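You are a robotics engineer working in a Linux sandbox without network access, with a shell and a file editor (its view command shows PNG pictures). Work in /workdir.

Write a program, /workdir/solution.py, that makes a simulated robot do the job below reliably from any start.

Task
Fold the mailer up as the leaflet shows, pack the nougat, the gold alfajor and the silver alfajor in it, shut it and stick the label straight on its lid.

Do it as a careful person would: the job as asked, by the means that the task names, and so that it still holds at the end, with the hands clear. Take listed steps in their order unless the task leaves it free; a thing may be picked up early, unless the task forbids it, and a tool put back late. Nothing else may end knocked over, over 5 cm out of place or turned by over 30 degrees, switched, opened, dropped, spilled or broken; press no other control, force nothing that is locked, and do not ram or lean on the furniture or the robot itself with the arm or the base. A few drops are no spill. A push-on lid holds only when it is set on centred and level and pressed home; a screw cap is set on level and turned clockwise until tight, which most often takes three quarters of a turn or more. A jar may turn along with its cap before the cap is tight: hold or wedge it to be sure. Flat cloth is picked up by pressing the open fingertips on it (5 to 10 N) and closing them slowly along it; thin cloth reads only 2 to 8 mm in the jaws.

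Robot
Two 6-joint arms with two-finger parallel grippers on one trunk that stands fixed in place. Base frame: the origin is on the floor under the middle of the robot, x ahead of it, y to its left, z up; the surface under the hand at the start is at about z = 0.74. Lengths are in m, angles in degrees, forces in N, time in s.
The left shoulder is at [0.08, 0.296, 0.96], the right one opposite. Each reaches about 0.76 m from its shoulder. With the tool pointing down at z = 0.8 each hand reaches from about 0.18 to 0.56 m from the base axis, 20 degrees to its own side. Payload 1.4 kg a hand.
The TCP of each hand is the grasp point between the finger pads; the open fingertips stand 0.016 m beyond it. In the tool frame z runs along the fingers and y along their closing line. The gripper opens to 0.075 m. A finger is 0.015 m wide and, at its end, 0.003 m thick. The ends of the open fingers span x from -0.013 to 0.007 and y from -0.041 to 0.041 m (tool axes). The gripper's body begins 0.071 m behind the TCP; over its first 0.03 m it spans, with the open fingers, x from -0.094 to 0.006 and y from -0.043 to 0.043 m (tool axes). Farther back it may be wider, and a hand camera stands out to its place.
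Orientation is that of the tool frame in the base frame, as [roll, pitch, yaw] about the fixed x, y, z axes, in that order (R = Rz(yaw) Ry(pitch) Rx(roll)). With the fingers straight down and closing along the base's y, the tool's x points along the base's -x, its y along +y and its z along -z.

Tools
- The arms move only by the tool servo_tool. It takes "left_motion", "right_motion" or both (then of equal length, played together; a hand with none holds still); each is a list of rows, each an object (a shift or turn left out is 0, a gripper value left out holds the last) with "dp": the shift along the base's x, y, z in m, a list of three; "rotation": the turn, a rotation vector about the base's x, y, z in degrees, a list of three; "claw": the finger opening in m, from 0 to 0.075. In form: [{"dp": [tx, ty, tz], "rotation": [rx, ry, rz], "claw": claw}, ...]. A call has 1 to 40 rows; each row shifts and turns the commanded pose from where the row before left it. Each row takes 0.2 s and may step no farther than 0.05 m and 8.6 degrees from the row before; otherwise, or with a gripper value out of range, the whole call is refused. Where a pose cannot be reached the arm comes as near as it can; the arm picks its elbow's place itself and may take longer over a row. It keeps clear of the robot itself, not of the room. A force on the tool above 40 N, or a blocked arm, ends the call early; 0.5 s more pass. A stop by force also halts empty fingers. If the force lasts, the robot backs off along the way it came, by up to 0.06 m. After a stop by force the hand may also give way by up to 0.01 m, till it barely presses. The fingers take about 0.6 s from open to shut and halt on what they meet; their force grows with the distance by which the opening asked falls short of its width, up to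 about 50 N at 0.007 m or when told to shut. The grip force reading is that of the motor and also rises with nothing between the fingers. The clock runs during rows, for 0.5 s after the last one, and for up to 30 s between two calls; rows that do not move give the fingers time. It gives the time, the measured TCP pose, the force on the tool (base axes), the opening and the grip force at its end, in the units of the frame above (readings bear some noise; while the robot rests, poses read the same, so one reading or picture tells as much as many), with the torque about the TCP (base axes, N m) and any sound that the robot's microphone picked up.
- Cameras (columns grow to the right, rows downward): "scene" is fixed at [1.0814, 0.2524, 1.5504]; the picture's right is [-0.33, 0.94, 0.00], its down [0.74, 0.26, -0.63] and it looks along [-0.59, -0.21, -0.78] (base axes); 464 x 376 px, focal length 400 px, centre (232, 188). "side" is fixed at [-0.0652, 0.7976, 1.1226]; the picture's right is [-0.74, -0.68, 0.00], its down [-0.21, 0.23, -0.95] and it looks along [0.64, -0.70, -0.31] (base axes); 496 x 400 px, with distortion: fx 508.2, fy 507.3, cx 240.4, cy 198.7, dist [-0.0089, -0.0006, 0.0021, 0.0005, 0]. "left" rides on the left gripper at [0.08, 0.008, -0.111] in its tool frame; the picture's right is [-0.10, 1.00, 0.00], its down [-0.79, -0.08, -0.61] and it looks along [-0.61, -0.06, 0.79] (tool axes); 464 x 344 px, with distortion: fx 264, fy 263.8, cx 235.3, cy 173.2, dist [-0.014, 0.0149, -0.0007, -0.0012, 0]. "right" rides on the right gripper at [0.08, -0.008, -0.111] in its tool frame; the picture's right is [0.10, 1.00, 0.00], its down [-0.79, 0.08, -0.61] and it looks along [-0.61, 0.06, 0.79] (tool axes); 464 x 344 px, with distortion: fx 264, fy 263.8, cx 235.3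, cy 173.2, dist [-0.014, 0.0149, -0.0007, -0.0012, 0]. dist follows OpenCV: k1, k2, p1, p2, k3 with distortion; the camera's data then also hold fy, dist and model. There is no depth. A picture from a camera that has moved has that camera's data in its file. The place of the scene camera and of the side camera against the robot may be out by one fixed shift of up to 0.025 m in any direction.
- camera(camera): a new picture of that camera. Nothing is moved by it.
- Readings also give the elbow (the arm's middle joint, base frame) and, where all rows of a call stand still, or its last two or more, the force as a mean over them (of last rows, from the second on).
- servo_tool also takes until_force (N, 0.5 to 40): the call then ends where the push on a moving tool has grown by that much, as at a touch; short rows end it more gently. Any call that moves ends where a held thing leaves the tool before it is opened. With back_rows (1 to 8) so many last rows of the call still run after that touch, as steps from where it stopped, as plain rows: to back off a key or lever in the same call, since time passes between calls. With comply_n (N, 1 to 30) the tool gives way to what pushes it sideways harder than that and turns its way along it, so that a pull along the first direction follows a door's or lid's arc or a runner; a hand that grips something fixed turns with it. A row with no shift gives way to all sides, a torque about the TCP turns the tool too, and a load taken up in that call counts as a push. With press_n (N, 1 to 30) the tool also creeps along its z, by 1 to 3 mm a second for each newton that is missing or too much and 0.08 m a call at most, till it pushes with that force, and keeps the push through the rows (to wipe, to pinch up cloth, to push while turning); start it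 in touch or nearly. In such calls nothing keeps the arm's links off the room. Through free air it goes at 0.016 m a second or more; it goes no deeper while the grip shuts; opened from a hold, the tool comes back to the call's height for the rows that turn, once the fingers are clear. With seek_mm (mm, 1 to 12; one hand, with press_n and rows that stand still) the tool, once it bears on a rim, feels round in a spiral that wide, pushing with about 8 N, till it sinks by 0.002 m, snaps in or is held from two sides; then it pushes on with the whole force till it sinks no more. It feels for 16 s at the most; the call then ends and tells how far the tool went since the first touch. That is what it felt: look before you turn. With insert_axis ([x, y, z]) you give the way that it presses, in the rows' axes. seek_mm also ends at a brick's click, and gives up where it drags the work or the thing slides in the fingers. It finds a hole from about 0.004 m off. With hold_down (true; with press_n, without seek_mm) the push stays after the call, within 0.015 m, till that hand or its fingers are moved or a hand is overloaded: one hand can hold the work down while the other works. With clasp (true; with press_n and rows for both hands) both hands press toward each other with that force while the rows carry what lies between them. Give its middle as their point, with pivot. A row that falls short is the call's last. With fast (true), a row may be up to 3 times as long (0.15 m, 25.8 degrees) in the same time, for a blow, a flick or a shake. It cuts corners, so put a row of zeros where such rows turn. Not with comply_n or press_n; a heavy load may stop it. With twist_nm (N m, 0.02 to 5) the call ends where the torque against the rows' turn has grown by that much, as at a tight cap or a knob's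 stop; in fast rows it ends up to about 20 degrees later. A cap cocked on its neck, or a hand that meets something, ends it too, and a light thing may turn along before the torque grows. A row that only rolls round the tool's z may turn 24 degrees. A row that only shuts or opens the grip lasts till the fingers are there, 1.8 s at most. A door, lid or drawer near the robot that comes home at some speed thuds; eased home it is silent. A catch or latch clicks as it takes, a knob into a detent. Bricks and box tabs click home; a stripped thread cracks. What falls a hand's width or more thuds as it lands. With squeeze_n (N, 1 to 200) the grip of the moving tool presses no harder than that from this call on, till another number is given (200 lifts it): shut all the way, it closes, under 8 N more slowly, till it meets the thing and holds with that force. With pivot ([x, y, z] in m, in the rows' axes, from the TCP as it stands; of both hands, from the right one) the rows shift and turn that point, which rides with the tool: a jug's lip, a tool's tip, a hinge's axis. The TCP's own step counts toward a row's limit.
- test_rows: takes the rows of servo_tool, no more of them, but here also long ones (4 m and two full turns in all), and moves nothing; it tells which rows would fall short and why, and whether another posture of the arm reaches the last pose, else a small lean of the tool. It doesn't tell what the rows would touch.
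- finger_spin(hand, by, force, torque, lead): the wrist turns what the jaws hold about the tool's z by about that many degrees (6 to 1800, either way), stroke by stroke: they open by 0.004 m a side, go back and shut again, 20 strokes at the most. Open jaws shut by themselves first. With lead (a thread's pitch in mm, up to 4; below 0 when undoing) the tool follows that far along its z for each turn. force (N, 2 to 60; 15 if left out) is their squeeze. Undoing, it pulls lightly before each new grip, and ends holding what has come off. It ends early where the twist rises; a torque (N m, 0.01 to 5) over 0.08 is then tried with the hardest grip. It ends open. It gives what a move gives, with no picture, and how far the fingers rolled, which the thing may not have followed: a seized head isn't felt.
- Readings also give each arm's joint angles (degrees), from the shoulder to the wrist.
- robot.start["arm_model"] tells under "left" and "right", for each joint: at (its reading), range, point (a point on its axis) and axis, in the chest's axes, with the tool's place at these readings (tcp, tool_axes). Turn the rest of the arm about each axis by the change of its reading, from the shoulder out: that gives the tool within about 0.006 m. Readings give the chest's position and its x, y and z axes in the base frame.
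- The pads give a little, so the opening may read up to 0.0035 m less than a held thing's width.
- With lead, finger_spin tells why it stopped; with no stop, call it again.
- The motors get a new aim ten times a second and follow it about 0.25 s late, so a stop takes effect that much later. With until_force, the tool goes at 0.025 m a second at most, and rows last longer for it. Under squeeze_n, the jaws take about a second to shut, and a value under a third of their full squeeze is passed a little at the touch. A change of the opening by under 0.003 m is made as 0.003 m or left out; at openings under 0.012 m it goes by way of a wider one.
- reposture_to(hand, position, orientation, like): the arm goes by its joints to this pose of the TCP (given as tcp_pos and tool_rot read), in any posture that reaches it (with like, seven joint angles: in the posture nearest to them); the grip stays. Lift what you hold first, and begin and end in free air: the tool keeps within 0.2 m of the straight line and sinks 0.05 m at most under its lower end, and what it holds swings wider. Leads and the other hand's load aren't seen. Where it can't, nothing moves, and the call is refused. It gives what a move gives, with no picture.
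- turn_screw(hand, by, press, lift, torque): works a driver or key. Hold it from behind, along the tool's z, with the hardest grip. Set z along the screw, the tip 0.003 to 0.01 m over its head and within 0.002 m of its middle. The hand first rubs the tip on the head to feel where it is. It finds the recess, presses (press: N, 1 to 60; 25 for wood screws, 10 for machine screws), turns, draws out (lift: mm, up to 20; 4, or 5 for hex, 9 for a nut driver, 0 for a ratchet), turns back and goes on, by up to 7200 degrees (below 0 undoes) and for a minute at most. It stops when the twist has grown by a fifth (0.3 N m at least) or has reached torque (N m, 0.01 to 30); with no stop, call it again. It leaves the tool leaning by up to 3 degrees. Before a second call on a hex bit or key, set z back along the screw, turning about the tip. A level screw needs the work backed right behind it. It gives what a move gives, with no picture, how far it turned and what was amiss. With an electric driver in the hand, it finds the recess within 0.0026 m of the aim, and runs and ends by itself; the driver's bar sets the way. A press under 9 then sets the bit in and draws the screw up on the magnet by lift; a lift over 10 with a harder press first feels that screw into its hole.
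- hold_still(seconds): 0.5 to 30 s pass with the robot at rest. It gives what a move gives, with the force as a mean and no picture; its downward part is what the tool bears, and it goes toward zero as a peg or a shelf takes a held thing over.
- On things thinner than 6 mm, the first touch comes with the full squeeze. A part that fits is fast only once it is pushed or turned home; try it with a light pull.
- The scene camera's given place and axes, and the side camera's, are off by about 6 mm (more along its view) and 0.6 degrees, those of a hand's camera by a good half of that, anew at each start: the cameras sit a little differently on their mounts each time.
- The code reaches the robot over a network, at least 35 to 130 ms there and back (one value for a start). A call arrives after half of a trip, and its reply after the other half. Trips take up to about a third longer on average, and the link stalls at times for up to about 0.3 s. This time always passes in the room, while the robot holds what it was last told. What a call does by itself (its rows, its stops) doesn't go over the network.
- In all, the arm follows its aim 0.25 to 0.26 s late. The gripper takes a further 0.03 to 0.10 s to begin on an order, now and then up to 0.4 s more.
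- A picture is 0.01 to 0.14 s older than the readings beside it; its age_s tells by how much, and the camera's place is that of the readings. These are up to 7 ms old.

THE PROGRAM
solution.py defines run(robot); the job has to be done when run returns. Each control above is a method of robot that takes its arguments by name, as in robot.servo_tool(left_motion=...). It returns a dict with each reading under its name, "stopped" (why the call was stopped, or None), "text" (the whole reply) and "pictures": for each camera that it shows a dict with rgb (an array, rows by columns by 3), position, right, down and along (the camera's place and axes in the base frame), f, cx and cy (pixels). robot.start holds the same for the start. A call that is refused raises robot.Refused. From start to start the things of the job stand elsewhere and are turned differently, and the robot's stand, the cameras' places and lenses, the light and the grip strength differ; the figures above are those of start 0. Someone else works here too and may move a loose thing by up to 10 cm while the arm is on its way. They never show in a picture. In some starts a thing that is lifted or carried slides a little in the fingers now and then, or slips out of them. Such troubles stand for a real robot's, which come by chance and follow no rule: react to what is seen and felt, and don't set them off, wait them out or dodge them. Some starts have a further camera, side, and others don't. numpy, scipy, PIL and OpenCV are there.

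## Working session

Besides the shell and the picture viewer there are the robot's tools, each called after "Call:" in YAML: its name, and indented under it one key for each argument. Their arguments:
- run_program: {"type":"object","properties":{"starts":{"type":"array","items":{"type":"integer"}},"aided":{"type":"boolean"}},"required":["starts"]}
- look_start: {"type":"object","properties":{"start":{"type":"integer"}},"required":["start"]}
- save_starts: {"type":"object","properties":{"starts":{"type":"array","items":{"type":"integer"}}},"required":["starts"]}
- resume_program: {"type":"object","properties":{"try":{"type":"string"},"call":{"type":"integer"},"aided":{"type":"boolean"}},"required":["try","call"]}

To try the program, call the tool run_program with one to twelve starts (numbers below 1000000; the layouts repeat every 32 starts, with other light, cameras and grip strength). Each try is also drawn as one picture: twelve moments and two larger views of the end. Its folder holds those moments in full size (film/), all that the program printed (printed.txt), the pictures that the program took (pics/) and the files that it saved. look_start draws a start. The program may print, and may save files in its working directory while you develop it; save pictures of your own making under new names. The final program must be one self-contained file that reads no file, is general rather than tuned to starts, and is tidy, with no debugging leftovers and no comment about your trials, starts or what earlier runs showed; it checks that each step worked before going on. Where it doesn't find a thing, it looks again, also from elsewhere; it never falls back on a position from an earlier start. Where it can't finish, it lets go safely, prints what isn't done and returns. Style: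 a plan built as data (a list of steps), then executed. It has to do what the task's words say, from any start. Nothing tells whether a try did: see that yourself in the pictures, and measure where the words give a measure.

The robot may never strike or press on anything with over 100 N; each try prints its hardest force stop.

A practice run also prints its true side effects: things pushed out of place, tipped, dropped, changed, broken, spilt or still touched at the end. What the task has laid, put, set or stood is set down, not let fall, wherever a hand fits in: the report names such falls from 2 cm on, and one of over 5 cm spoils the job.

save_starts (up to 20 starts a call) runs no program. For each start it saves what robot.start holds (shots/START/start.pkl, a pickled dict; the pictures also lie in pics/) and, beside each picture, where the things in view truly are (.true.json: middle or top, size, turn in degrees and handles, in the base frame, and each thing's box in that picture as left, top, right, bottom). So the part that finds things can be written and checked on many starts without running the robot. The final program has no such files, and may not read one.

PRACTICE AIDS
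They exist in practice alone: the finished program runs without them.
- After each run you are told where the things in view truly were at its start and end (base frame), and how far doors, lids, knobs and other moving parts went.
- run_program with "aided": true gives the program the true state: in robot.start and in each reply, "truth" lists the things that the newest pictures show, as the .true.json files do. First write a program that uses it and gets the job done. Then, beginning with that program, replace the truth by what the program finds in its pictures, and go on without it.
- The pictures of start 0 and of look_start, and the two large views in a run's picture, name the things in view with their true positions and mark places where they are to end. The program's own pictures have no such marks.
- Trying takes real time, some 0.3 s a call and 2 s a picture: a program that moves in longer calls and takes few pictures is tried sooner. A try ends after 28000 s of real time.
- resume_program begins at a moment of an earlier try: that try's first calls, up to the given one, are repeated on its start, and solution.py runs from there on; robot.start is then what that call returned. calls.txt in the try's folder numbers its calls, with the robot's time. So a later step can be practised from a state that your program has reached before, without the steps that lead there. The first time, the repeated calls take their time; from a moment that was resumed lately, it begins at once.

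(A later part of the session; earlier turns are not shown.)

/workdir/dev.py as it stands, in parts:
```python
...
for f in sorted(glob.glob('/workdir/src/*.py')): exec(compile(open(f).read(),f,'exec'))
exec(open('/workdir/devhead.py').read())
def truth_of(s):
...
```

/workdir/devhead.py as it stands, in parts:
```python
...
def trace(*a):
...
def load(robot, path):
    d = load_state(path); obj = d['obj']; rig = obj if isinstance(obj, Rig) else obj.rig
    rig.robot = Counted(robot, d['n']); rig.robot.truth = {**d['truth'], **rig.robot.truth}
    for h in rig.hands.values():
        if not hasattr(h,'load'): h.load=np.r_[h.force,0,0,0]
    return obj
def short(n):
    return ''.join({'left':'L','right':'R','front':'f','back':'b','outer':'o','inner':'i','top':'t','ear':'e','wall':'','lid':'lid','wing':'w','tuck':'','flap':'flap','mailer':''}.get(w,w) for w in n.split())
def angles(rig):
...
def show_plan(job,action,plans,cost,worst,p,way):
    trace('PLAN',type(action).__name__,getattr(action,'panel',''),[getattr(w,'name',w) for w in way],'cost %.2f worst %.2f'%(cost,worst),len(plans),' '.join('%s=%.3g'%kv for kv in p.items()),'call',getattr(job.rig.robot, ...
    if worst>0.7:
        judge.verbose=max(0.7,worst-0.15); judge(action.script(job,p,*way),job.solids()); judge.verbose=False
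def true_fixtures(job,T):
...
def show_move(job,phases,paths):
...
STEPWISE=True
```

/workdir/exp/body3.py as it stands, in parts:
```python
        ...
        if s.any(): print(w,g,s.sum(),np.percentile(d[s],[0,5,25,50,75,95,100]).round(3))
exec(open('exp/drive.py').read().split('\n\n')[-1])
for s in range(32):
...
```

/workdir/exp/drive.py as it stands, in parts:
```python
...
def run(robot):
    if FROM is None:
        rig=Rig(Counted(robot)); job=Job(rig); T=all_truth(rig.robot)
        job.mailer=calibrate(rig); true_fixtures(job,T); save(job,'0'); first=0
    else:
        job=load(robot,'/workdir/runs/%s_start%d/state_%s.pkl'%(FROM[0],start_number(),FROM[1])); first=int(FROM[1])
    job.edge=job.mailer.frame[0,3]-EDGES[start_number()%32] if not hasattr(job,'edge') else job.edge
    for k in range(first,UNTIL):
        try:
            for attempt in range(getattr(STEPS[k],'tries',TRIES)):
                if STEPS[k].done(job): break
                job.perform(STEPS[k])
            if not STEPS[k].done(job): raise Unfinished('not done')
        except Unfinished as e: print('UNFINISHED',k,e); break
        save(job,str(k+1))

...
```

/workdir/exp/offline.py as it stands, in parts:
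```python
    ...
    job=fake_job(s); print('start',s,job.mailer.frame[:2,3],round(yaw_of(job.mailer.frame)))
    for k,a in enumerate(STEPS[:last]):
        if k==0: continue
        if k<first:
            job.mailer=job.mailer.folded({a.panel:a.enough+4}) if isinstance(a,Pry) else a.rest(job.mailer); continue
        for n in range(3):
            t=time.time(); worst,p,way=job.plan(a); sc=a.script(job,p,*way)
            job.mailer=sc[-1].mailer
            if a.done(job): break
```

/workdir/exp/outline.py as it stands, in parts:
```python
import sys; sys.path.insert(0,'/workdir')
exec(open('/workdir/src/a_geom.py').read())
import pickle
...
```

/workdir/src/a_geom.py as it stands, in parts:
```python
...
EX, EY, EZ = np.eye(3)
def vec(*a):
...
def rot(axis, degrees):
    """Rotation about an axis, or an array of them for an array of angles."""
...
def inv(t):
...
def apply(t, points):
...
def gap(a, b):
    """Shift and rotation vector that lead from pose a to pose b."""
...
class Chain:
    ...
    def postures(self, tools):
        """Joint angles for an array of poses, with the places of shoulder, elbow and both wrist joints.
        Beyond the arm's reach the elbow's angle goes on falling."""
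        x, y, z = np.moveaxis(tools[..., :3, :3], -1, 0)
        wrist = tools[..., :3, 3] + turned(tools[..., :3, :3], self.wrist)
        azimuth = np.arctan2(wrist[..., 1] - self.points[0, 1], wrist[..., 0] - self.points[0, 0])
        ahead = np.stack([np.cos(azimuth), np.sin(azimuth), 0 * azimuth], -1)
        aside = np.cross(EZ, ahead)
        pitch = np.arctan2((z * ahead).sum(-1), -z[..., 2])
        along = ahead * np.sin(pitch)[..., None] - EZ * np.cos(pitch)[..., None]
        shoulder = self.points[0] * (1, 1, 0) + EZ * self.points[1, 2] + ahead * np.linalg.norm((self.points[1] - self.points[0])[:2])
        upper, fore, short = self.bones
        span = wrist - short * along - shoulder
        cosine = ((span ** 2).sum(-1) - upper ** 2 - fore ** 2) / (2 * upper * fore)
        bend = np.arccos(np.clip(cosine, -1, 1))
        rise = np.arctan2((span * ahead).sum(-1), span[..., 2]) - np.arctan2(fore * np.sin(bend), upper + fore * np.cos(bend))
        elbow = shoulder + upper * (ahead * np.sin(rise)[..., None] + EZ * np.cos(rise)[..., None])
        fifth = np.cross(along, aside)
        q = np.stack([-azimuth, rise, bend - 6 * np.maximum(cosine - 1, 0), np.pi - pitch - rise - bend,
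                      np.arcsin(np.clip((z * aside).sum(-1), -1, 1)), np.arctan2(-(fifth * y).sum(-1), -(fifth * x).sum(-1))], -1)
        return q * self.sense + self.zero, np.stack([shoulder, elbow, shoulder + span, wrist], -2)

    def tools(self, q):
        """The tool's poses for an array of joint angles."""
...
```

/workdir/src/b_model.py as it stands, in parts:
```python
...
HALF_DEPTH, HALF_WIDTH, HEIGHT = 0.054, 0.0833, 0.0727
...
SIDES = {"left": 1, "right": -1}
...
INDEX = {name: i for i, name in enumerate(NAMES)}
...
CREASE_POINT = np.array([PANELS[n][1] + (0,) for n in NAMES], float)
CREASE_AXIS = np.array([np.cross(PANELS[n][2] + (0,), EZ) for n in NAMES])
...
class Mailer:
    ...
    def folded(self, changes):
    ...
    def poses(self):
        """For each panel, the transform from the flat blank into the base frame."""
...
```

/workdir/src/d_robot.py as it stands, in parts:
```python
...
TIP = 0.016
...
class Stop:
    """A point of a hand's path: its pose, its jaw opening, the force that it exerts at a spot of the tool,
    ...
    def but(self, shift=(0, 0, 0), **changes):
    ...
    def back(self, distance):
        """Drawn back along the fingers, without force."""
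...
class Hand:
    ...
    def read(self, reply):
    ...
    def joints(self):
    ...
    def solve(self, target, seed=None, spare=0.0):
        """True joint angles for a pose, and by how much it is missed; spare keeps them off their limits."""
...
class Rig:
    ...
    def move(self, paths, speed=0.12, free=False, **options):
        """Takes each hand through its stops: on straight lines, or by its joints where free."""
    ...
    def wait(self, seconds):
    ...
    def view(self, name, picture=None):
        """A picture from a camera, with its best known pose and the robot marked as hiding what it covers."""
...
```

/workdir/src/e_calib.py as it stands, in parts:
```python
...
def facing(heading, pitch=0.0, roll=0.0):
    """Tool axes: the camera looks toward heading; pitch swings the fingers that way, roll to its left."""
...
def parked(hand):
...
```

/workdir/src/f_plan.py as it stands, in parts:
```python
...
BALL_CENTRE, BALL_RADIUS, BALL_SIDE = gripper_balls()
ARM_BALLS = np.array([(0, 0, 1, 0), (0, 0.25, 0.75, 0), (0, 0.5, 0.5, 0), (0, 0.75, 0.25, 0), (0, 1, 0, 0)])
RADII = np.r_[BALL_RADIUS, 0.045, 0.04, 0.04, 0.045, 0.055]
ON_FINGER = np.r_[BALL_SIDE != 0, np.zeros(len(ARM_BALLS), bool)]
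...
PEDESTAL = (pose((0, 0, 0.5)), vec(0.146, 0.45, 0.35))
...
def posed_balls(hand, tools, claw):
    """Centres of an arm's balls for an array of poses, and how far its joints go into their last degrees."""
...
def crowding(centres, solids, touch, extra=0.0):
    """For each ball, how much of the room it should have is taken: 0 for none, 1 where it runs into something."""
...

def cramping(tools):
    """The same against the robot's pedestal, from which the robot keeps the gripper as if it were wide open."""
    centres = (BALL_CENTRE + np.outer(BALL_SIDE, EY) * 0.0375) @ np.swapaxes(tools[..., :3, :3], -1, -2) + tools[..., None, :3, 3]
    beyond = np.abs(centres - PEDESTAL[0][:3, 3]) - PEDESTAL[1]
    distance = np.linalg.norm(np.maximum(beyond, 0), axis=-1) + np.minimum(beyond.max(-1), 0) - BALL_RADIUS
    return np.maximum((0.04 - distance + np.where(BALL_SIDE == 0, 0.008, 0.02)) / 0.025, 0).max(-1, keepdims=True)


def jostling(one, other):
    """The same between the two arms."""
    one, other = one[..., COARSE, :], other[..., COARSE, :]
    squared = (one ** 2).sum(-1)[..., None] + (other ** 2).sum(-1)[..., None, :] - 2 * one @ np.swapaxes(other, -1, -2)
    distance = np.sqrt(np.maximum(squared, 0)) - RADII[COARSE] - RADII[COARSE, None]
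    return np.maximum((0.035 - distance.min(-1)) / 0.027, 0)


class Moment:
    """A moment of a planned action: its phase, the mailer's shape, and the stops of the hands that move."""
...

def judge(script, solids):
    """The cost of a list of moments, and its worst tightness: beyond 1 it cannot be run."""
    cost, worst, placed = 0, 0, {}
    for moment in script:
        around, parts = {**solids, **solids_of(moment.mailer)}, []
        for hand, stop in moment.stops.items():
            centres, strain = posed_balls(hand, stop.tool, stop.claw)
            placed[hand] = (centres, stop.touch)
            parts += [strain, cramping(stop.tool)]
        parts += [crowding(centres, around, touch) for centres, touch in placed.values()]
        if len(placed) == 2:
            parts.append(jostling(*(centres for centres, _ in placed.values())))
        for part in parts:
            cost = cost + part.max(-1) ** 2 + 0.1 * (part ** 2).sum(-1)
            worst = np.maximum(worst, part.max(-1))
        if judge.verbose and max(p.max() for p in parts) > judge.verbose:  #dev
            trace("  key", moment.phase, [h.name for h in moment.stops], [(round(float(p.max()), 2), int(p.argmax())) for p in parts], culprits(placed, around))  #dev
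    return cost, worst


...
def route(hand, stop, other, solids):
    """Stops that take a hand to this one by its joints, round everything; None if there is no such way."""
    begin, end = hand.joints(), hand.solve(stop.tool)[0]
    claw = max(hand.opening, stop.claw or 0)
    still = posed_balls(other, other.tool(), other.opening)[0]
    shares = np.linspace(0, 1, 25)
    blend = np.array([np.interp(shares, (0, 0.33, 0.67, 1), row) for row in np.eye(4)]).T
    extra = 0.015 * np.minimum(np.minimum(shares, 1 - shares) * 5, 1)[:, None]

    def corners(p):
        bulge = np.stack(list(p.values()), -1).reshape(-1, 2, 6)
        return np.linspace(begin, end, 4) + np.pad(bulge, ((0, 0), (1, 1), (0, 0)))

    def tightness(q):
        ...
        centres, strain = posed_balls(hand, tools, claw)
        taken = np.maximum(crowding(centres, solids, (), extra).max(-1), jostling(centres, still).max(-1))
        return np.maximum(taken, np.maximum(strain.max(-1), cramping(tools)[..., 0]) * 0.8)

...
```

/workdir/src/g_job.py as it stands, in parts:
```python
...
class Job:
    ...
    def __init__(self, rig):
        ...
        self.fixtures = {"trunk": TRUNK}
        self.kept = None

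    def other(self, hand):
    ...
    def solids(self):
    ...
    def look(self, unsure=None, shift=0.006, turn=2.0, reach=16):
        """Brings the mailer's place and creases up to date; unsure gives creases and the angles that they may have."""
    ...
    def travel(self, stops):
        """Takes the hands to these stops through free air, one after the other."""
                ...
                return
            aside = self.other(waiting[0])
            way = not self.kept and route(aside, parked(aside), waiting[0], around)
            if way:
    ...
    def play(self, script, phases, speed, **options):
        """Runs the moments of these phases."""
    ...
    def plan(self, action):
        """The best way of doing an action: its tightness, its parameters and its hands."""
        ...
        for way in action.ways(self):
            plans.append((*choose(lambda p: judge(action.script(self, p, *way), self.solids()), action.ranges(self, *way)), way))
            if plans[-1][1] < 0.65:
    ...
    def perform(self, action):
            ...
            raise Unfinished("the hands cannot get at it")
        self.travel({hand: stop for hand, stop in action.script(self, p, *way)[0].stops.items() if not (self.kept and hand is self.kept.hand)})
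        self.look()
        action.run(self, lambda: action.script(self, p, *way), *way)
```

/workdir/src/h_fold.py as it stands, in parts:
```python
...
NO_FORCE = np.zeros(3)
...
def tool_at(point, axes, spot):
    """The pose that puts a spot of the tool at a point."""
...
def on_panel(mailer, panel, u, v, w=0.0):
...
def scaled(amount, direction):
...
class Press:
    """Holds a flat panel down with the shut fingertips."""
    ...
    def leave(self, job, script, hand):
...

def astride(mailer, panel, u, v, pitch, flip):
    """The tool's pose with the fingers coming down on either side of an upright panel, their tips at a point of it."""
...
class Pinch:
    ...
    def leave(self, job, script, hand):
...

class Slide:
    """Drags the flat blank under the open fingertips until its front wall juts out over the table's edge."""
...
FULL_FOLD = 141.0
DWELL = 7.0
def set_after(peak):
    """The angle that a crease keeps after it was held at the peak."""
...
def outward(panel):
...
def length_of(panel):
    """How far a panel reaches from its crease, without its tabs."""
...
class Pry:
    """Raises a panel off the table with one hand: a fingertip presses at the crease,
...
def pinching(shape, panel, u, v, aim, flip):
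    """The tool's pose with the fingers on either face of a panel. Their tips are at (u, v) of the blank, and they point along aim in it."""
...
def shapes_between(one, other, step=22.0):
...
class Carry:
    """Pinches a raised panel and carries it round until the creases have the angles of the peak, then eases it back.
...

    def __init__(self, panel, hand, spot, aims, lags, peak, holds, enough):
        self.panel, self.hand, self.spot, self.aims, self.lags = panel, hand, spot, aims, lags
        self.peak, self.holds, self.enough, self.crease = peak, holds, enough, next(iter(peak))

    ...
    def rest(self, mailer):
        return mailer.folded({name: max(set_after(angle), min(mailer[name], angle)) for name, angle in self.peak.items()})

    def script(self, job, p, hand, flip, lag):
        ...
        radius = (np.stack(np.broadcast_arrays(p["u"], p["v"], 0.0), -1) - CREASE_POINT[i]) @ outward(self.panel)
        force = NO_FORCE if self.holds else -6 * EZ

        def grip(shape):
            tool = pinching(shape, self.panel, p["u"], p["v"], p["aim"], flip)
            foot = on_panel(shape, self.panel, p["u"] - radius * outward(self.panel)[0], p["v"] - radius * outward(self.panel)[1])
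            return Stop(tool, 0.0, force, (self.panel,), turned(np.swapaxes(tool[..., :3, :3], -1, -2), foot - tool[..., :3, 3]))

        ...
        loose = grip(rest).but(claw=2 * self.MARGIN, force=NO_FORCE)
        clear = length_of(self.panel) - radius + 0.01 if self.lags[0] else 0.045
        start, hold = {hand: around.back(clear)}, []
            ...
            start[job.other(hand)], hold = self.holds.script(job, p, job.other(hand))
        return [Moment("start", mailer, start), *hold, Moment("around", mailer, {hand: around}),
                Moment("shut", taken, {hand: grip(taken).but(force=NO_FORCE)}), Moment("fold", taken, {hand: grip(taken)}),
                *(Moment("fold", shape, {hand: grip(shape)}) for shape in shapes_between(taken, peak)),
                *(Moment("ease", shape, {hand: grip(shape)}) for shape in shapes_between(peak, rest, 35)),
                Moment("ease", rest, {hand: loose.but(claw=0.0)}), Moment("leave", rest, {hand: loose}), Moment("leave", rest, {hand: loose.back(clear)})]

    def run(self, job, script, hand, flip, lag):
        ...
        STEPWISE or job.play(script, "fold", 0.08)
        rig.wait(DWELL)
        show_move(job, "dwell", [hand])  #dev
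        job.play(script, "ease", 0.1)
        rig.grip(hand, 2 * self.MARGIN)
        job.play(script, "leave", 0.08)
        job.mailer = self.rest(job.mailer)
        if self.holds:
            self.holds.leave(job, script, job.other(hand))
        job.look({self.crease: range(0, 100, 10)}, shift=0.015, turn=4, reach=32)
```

```bash
cd /workdir; python3 - <<'E'
s=open('src/a_geom.py').read()
s=s.replace("np.stack([shoulder, elbow, shoulder + span, wrist], -2)","np.stack([shoulder, elbow, shoulder + span, wrist + 0.075 * fifth], -2)").replace("with the places of shoulder, elbow and both wrist joints.","with the places of shoulder, elbow and both wrist motors.")
open('src/a_geom.py','w').write(s)
s=open('src/f_plan.py').read()
s=s.replace("ARM_BALLS = np.array([(0, 0, 1, 0),","ARM_BALLS = np.array([(0, 0, 0, 1), (0, 0, 1, 0),").replace("RADII = np.r_[BALL_RADIUS, 0.045,","RADII = np.r_[BALL_RADIUS, 0.04, 0.045,")
s=s.replace('''    """The same between the two arms."""''','''    """The same between the two arms, whose grippers count as wide open."""''').replace("(0.035 - distance.min(-1)) / 0.027","(0.025 - distance.min(-1)) / 0.028")
s=s.replace('''def judge(script, solids):
    """The cost of a list of moments, and its worst tightness: beyond 1 it cannot be run."""
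    cost, worst, placed = 0, 0, {}
''','''def judge(script, solids, still):
    """The cost of a list of moments, and its worst tightness: beyond 1 it cannot be run. Still are hands that stay put."""
    cost, worst, placed = 0, 0, {}
    wide = {hand: posed_balls(hand, hand.tool(), 0.075)[0] for hand in still}
''').replace('''            parts += [strain, cramping(stop.tool)]
''','''            wide[hand] = widened(centres, stop.tool, stop.claw)
            parts += [strain, cramping(wide[hand])]
''').replace('''        if len(placed) == 2:
            parts.append(jostling(*(centres for centres, _ in placed.values())))
''','''        if len(wide) == 2:
            parts.append(jostling(*wide.values()))
''').replace('''def cramping(tools):
    """The same against the robot's pedestal, from which the robot keeps the gripper as if it were wide open."""
    centres = (BALL_CENTRE + np.outer(BALL_SIDE, EY) * 0.0375) @ np.swapaxes(tools[..., :3, :3], -1, -2) + tools[..., None, :3, 3]
    beyond = np.abs(centres - PEDESTAL[0][:3, 3]) - PEDESTAL[1]
''','''def widened(centres, tools, claw):
    """The balls with the jaws wide open, as the robot takes them when it keeps clear of itself."""
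    sides = np.r_[BALL_SIDE, np.zeros(len(ARM_BALLS))][:, None]
    return centres + sides * (tools[..., :3, 1] * (0.0375 - np.asarray(claw)[..., None] / 2))[..., None, :]


def cramping(wide):
    """The same against the robot's pedestal."""
    beyond = np.abs(wide[..., :len(BALL_SIDE), :] - PEDESTAL[0][:3, 3]) - PEDESTAL[1]
''').replace('''    """The same between the two arms, whose grippers count as wide open."""''','''    """The same between the two arms."""''')
s=s.replace("still = posed_balls(other, other.tool(), other.opening)[0]","still = posed_balls(other, other.tool(), 0.075)[0]").replace('''        taken = np.maximum(crowding(centres, solids, (), extra).max(-1), jostling(centres, still).max(-1))
        return np.maximum(taken, np.maximum(strain.max(-1), cramping(tools)[..., 0]) * 0.8)''','''        wide = widened(centres, tools, claw)
        taken = np.maximum(crowding(centres, solids, (), extra).max(-1), jostling(wide, still).max(-1))
        return np.maximum(taken, np.maximum(strain.max(-1), cramping(wide)[..., 0]) * 0.8)''')
open('src/f_plan.py','w').write(s)
s=open('src/g_job.py').read()
s=s.replace("judge(action.script(self, p, *way), self.solids())","judge(action.script(self, p, *way), self.solids(), self.kept)").replace("self.kept = None","self.kept = []")
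s=s.replace("way = not self.kept and route(","way = aside not in self.kept and route(")
s=s.replace('''        self.travel({hand: stop for hand, stop in action.script(self, p, *way)[0].stops.items() if not (self.kept and hand is self.kept.hand)})
''','''        starts = action.script(self, p, *way)[0].stops
        idle = [hand for hand in self.rig.hands.values() if hand not in starts and hand not in self.kept]
        self.travel({**{hand: parked(hand) for hand in idle if np.linalg.norm(gap(hand.goal, parked(hand).tool)) > 0.01}, **starts})
''')
open('src/g_job.py','w').write(s)
s=open('devhead.py').read()
s=s.replace("judge(action.script(job,p,*way),job.solids())","judge(action.script(job,p,*way),job.solids(),job.kept)").replace("    return obj\ndef short","    if getattr(obj,'kept',0) is None: obj.kept=[]\n    return obj\ndef short")
open('devhead.py','w').write(s)

s=open('src/h_fold.py').read()
s=s.replace('''    def __init__(self, panel, hand, spot, aims, lags, peak, holds, enough):
        self.panel, self.hand, self.spot, self.aims, self.lags = panel, hand, spot, aims, lags
''','''    def __init__(self, panel, hand, spot, aims, lags, peak, enough, holds=None, keep=False):
        self.panel, self.hand, self.spot, self.aims, self.lags, self.keep = panel, hand, spot, aims, lags, keep
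''').replace('''        force = NO_FORCE if self.holds else -6 * EZ

        def grip(shape):
            tool = pinching(shape, self.panel, p["u"], p["v"], p["aim"], flip)
            foot = on_panel(shape, self.panel, p["u"] - radius * outward(self.panel)[0], p["v"] - radius * outward(self.panel)[1])
''','''        force = NO_FORCE if self.holds or job.kept else -6 * EZ
        hinge = INDEX[self.crease]
        anchor, axis = apply(mailer.poses()[hinge], CREASE_POINT[hinge]), mailer.poses()[hinge, :3, :3] @ CREASE_AXIS[hinge]

        def grip(shape):
            tool = pinching(shape, self.panel, p["u"], p["v"], p["aim"], flip)
            foot = anchor + scaled((tool[..., :3, 3] - anchor) @ axis, axis)
''').replace('''        return [Moment("start", mailer, start), *hold, Moment("around", mailer, {hand: around}),
                Moment("shut", taken, {hand: grip(taken).but(force=NO_FORCE)}), Moment("fold", taken, {hand: grip(taken)}),
                *(Moment("fold", shape, {hand: grip(shape)}) for shape in shapes_between(taken, peak)),
                *(Moment("ease", shape, {hand: grip(shape)}) for shape in shapes_between(peak, rest, 35)),
                Moment("ease", rest, {hand: loose.but(claw=0.0)}), Moment("leave", rest, {hand: loose}), Moment("leave", rest, {hand: loose.back(clear)})]
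''','''        there = [Moment("start", mailer, start), *hold, Moment("around", mailer, {hand: around}),
                 Moment("shut", taken, {hand: grip(taken).but(force=NO_FORCE)}), Moment("fold", taken, {hand: grip(taken)}),
                 *(Moment("fold", shape, {hand: grip(shape)}) for shape in shapes_between(taken, peak))]
        if self.keep:
            return there + [Moment("hold", peak, {hand: grip(peak).but(force=-10 * EZ)})]
        return there + [*(Moment("ease", shape, {hand: grip(shape)}) for shape in shapes_between(peak, rest, 35)),
                        Moment("ease", rest, {hand: loose.but(claw=0.0)}), Moment("leave", rest, {hand: loose}), Moment("leave", rest, {hand: loose.back(clear)})]
''').replace('''        rig.wait(DWELL)
        show_move(job, "dwell", [hand])  #dev
        job.play(script, "ease", 0.1)
        rig.grip(hand, 2 * self.MARGIN)
        job.play(script, "leave", 0.08)
        job.mailer = self.rest(job.mailer)
        if self.holds:
            self.holds.leave(job, script, job.other(hand))
        job.look({self.crease: range(0, 100, 10)}, shift=0.015, turn=4, reach=32)
''','''        if self.keep:
            job.play(script, "hold", 0.05)
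            job.kept = [hand]
        else:
            rig.wait(DWELL)
            show_move(job, "dwell", [hand])  #dev
            job.play(script, "ease", 0.1)
            rig.grip(hand, 2 * self.MARGIN)
            job.play(script, "leave", 0.08)
        job.mailer = script[-1].mailer
        if self.holds:
            self.holds.leave(job, script, job.other(hand))
        job.look({name: range(0, 100, 10) for name in self.peak}, shift=0.015, turn=4, reach=32)
''').replace('''clear = length_of(self.panel) - radius + 0.01 if self.lags[0] else 0.045''','''clear = length_of(self.panel) - radius + 0.012 if self.lags[0] else 0.045''')
s=s.replace('''        return mailer.folded({name: max(set_after(angle), min(mailer[name], angle)) for name, angle in self.peak.items()})''','''        return mailer.folded({name: max(set_after(angle), mailer[name]) for name, angle in self.peak.items()})''')
s+='''

class Roll:
    """Rolls a raised side strip over the ears with the open jaws: one fingertip pushes the outer wall upright and backs it,
    the other takes the inner wall round, and the jaws squeeze both till the tabs click home."""

    tries = 3

    def __init__(self, side):
        self.side, self.s = side, SIDES[side]
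        self.parts = [f"{side} {part}" for part in ("outer", "top", "inner", "front ear", "back ear")]

    def done(self, job):
        return job.mailer[self.parts[1]] + job.mailer[self.parts[2]] > 160

    def ways(self, job):
        return [(job.rig.hands[self.side],)]

    def ranges(self, job, hand):
        return {"u": (-0.012, 0.003, 0.015), "pitch": (15, 30, 45), "roll": (30, 45, 50)}

    def script(self, job, p, hand):
        mailer, s = job.mailer, self.s
        outer, top, inner, *ears = self.parts

        def section_of(shape, panel, v, w):
            """A point of the strip: how far inside the outer wall's crease, and how high."""
            _, v, z = apply(inv(shape.frame), shape.point(panel, 0, s * v, w))
            return vec(HALF_WIDTH - s * v, z)

        def stop(backing, folding, force=(0, 0)):
            """From the places of both fingertips, in the same terms."""
            (a, z), (across, up) = np.moveaxis((backing + folding) / 2, -1, 0), np.moveaxis(folding - backing, -1, 0)
            axes = rot(EX, -s * np.degrees(np.arctan2(up, across))) @ facing(0, p["pitch"])
            point = np.stack(np.broadcast_arrays(p["u"], s * (HALF_WIDTH - a), z), -1)
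            return Stop(mailer.frame @ tool_at(point, axes, vec(0.004, 0, TIP)), np.hypot(across, up),
                        mailer.frame[:3, :3] @ vec(0, -s * force[0], force[1]), self.parts)

        def shape(wall, fold):
            return mailer.folded({outer: wall, top: fold / 2, inner: fold / 2, **{ear: max(mailer[ear], wall) for ear in ears}})

        jaws = 0.05 * np.stack([np.cos(np.radians(p["roll"])), np.sin(np.radians(p["roll"]))], -1)
        off, on = (section_of(mailer, inner, 0.2, w) for w in (-0.02, -0.003))
        half, upright, locked = shape(max(mailer[outer] + 10, 62), 80), shape(90, 55), shape(90, 180)
        backs = [section_of(state, outer, 0.143, -0.0015) for state in (half, upright)]
        shut = stop(vec(-0.0015, 0.03), vec(0.0083, 0.03))
        return [Moment("start", mailer, {hand: stop(off - jaws, off).but(mailer.frame[:3, 1] * s * 0.01 + EZ * 0.03, touch=())}),
                Moment("near", mailer, {hand: stop(off - jaws, off)}), Moment("push", mailer, {hand: stop(on - jaws, on)}),
                Moment("push", half, {hand: stop(backs[0], backs[0] + jaws, (2, 0))}), Moment("push", upright, {hand: stop(backs[1], backs[1] + jaws, (3, 0))}),
                Moment("roll", shape(90, 90), {hand: stop(vec(-0.0015, 0.057), vec(0.05, 0.078), (2, -2))}),
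                Moment("roll", shape(90, 135), {hand: stop(vec(-0.0015, 0.04), vec(0.04, 0.043), (1, -3))}),
                Moment("roll", shape(90, 165), {hand: stop(vec(-0.0015, 0.032), vec(0.02, 0.032), (0, -2))}),
                Moment("roll", locked, {hand: shut}), Moment("leave", locked, {hand: shut.but(claw=0.026)}),
                Moment("leave", locked, {hand: shut.but(EZ * 0.065, claw=0.026)})]

    def run(self, job, script, hand):
        script, rig = script(), job.rig
        job.play(script, "near", 0.06)
        for moment in script * STEPWISE:  #dev
            moment.phase in ("push", "roll") and (job.play([moment], moment.phase, 0.04), rig.view("scene"))  #dev
        STEPWISE or job.play(script, "push roll", 0.04)
        rig.grip(hand, 0.0)
        trace("  opening", hand.opening, angles(rig))  #dev
        rig.wait(2.0)
        rig.grip(hand, 0.026)
        job.play(script, "leave", 0.08)
        job.mailer = script[-1].mailer
        job.look({self.parts[2]: range(0, 90, 15)}, shift=0.01, turn=3, reach=24)


class Release:
    """The hand that has kept hold lets go."""

    def done(self, job):
        return not job.kept

    def perform(self, job):
        hand, rig = job.kept.pop(), job.rig
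        rig.move({hand: Stop(hand.goal)}, 0.05)
        rig.grip(hand, hand.opening + 0.016)
        rig.move({hand: Stop(hand.goal).but(EZ * 0.06)}, 0.08)
        show_move(job, "release", [hand])  #dev
        job.look({"back": range(50, 95, 8)})


class Keep:
    """One hand pinches a finished side wall and keeps the mailer pressed down."""

    def __init__(self, side):
        self.side = side

    def done(self, job):
        return bool(job.kept)

    def ways(self, job):
        return [(job.rig.hands[self.side],)]

    def ranges(self, job, hand):
        return {"u": (-0.015, 0, 0.015), "pitch": (15, 30, 45)}

    def script(self, job, p, hand):
        point = np.stack(np.broadcast_arrays(p["u"], hand.side * (HALF_WIDTH - 0.0034), 0.045), -1)
        parts = Roll(self.side).parts
        around = Stop(job.mailer.frame @ tool_at(point, facing(0, p["pitch"]), EZ * TIP), 0.028, touch=parts)
        return [Moment("start", job.mailer, {hand: around.but(EZ * 0.055)}), Moment("around", job.mailer, {hand: around}),
                Moment("hold", job.mailer, {hand: around.but(claw=0.0, force=-10 * EZ)})]

    def run(self, job, script, hand):
        script = script()
        job.play(script, "around", 0.08)
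        job.rig.grip(hand, 0.0)
        job.play(script, "hold", 0.05)
        job.kept = [hand]
'''
i=s.index('def astride('); j=s.index('class Slide:'); s=s[:i]+s[j:]
open('src/h_fold.py','w').write(s)
s=open('exp/drive.py').read()
s=s.replace("job.perform(STEPS[k])","STEPS[k].perform(job) if hasattr(STEPS[k],'perform') else job.perform(STEPS[k])")
open('exp/drive.py','w').write(s)
s=open('exp/offline.py').read()
s=s[:s.index("    for k,a in enumerate")]+'''    for k,a in enumerate(STEPS[:last]):
        if k==0: continue
        if isinstance(a,Release): job.kept=[]; continue
        if k<first and not (getattr(a,'keep',0) or isinstance(a,(Keep,Roll))):
            job.mailer=job.mailer.folded({a.panel:a.enough+4}) if isinstance(a,Pry) else a.rest(job.mailer); continue
        for n in range(3):
            t=time.time(); worst,p,way=job.plan(a); sc=a.script(job,p,*way)
            job.mailer=sc[-1].mailer
            for m in sc:
                for h,st in m.stops.items(): h.motor=h.solve(st.tool)[0]; h.goal=st.tool
            if getattr(a,'keep',0) or isinstance(a,Keep): job.kept=[way[0]]
            if a.done(job): break
'''
open('exp/offline.py','w').write(s)
E
cat > exp/steps.py <<'E'
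def span(side,*values): return sorted(SIDES[side]*v for v in values)
ON_BASE=Press("base",(-0.03,0.04),(-0.2,0.2))
def front_ear(side): return Carry(side+" front ear",None,((-0.108,-0.102,-0.095),span(side,0.1,0.108,0.118)),span(side,-50,0,20),(0,25),{side+" front ear":FULL_FOLD},72,ON_BASE)
def back_ear(side): return [Pry(side+" back ear",None,(0.075,0.085,0.098),(56,46,38),40),
   Carry(side+" back ear",None,((0.075,0.088,0.105),span(side,0.095,0.1,0.105)),span(side,-135,-90,-45),(22,32),{side+" back ear":FULL_FOLD},72)]
def strip(side): return [Pry(side+" inner",side,(-0.008,0,0.008),(56,46,38),36),
   Carry(side+" inner",side,((-0.012,0,0.012),span(side,0.195,0.2,0.21)),span(side,-135,-90,-45),(20,30),{side+" outer":90,side+" inner":25},40),Roll(side)]
def by_ear(peak,enough,keep): return Carry("left back ear","left",((0.085,0.095,0.105),(0.098,0.103,0.11)),(-150,-45),(0,),{"back":peak,"left back ear":88},enough,keep=keep)
STEPS=[Slide(),
       Pry("front",None,(0.025,0.04,0.06),(48,40,32),33),
       Carry("front",None,((-0.1,-0.09,-0.08),(-0.06,0.06)),(-50,0,50),(22,32),{"front":FULL_FOLD},72),
       front_ear("left"),front_ear("right"),*back_ear("right"),*back_ear("left"),
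       by_ear(62,25,False),by_ear(88,80,True),*strip("right"),Release(),Keep("right"),*strip("left"),Release()
       ]
TRIES=1
E
time python3 exp/offline.py 4:20 14 2>&1 | cut -c1-260
```

```text
start 14 [0.39  0.097] 5
PLAN Carry right front ear ['left', 1, 0] cost 1.90 worst 0.25 1 u=-0.106 v=-0.109 aim=-13.3 hold u=-0.0173 hold v=-0.2 hold heading=8.72 hold pitch=11.2 hold roll=23.5 call 0
PLAN Pry right back ear ['left', -1, 56] cost 0.18 worst 0.04 1 side=-0.03 along=0.0825 pitch=12.7 end pitch=2.41 tilt=0.435 call 0
PLAN Pry right back ear ['left', -1, 56] cost 0.09 worst 0.01 1 side=0.212 along=0.0835 pitch=9.5 end pitch=2.76 tilt=0.966 call 0
PLAN Carry right back ear ['left', 1, 32] cost 2.02 worst 0.60 5 u=0.104 v=-0.102 aim=69.7 call 0
PLAN Pry left back ear ['left', 1, 56] cost 0.51 worst 0.31 1 side=-0.283 along=0.0966 pitch=0.768 end pitch=17 tilt=1.37 call 0
PLAN Pry left back ear ['left', 1, 56] cost 1.52 worst 0.59 1 side=-0.713 along=0.098 pitch=1.57 end pitch=20.3 tilt=0.868 call 0
PLAN Carry left back ear ['left', -1, 22] cost 2.15 worst 0.59 2 u=0.105 v=0.102 aim=-69.4 call 0
PLAN Carry left back ear ['left', -1, 0] cost 1.34 worst 0.25 2 u=0.0964 v=0.105 aim=-98.5 call 0
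PLAN Carry left back ear ['left', -1, 0] cost 1.40 worst 0.34 2 u=0.105 v=0.103 aim=-130 call 0
PLAN Pry right inner ['right', -1, 38] cost 9.71 worst 1.25 3 side=-0.988 along=-0.008 pitch=14 end pitch=36.2 tilt=1.4 call 0
  key roll ['right'] [(0.0, 0), (0.0, 0), (1.25, 34), (0.0, 0)] ['r:right wing root']
  key leave ['right'] [(0.0, 0), (0.0, 0), (1.22, 34), (0.0, 0)] ['r:right wing']
PLAN Pry right inner ['right', -1, 38] cost 14.76 worst 1.39 3 side=0.356 along=-0.00759 pitch=14 end pitch=36.5 tilt=0.924 call 0
  key roll ['right'] [(0.0, 0), (0.0, 0), (1.39, 34), (0.0, 0)] ['r:right wing root']
PLAN Pry right inner ['right', -1, 38] cost 16.47 worst 1.83 3 side=0.908 along=-0.00143 pitch=7.07 end pitch=40 tilt=1.36 call 0
  key roll ['right'] [(0.0, 0), (0.0, 0), (1.83, 54), (0.0, 0)] ['r:flap']
PLAN Carry right inner ['right', 1, 20] cost 8.08 worst 1.97 4 u=-0.012 v=-0.21 aim=45 call 0
  key fold ['right'] [(0.0, 0), (0.0, 0), (0.25, 20), (1.97, 36)] []
PLAN Roll  ['right'] cost 1.55 worst 0.54 1 u=0.00768 pitch=45 roll=42.8 call 0
PLAN Keep  ['right'] cost 1.05 worst 0.75 1 u=-0.00581 pitch=29.8 call 0
Traceback (most recent call last):
  File "/workdir/exp/offline.py", line 18, in <module>
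    t=time.time(); worst,p,way=job.plan(a); sc=a.script(job,p,*way)
                               ~~~~~~~~^^^
  File "/workdir/src/g_job.py", line 77, in plan
    show_plan(self, action, plans, cost, worst, p, way)  #dev
    ~~~~~~~~~^^^^^^^^^^^^^^^^^^^^^^^^^^^^^^^^^^^^^^^^^^
  File "<string>", line 77, in show_plan
  File "/workdir/src/f_plan.py", line 125, in judge
    trace("  key", moment.phase, [h.name for h in moment.stops], [(round(float(p.max()), 2), int(p.argmax())) for p in parts], culprits(placed, around))  #dev
                                                                                                                               ~~~~~~~~^^^^^^^^^^^^^^^^
  File "<string>", line 90, in culprits
TypeError: can only concatenate list (not "tuple") to list
real	0m54.615s
user	0m51.122s
sys	0m3.287s
```

```bash
cd /workdir; ls; wc -l src/*.py exp/steps.py exp/drive.py devhead.py exp/offline.py; cat go.sh build.sh
```

```text
build.sh
dev.py
devhead.py
exp
go.sh
lay.py
mont.py
pics
runs
shots
solution.py
src
start0
up.py
v
  187 src/a_geom.py
  143 src/b_model.py
  314 src/c_vision.py
  280 src/d_robot.py
  100 src/e_calib.py
  183 src/f_plan.py
   89 src/g_job.py
  403 src/h_fold.py
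   15 exp/steps.py
   19 exp/drive.py
  104 devhead.py
   23 exp/offline.py
 1860 total
#!/bin/bash
# go.sh UNTIL [RUN STATE] : build the driver
cd /workdir
if [ -z "$2" ]; then echo "FROM=None; UNTIL=$1" > /tmp/cfg.py; else echo "FROM=('$2','$3'); UNTIL=$1" > /tmp/cfg.py; grep -H "== saved $3 " runs/$2_start*/printed.txt; fi
./build.sh exp/steps.py /tmp/cfg.py exp/drive.py
#!/bin/bash
# build.sh exp/x.py : dev build
cd /workdir; cat src/*.py devhead.py "$@" > solution.py; python3 -c "import ast;ast.parse(open('solution.py').read())"
```

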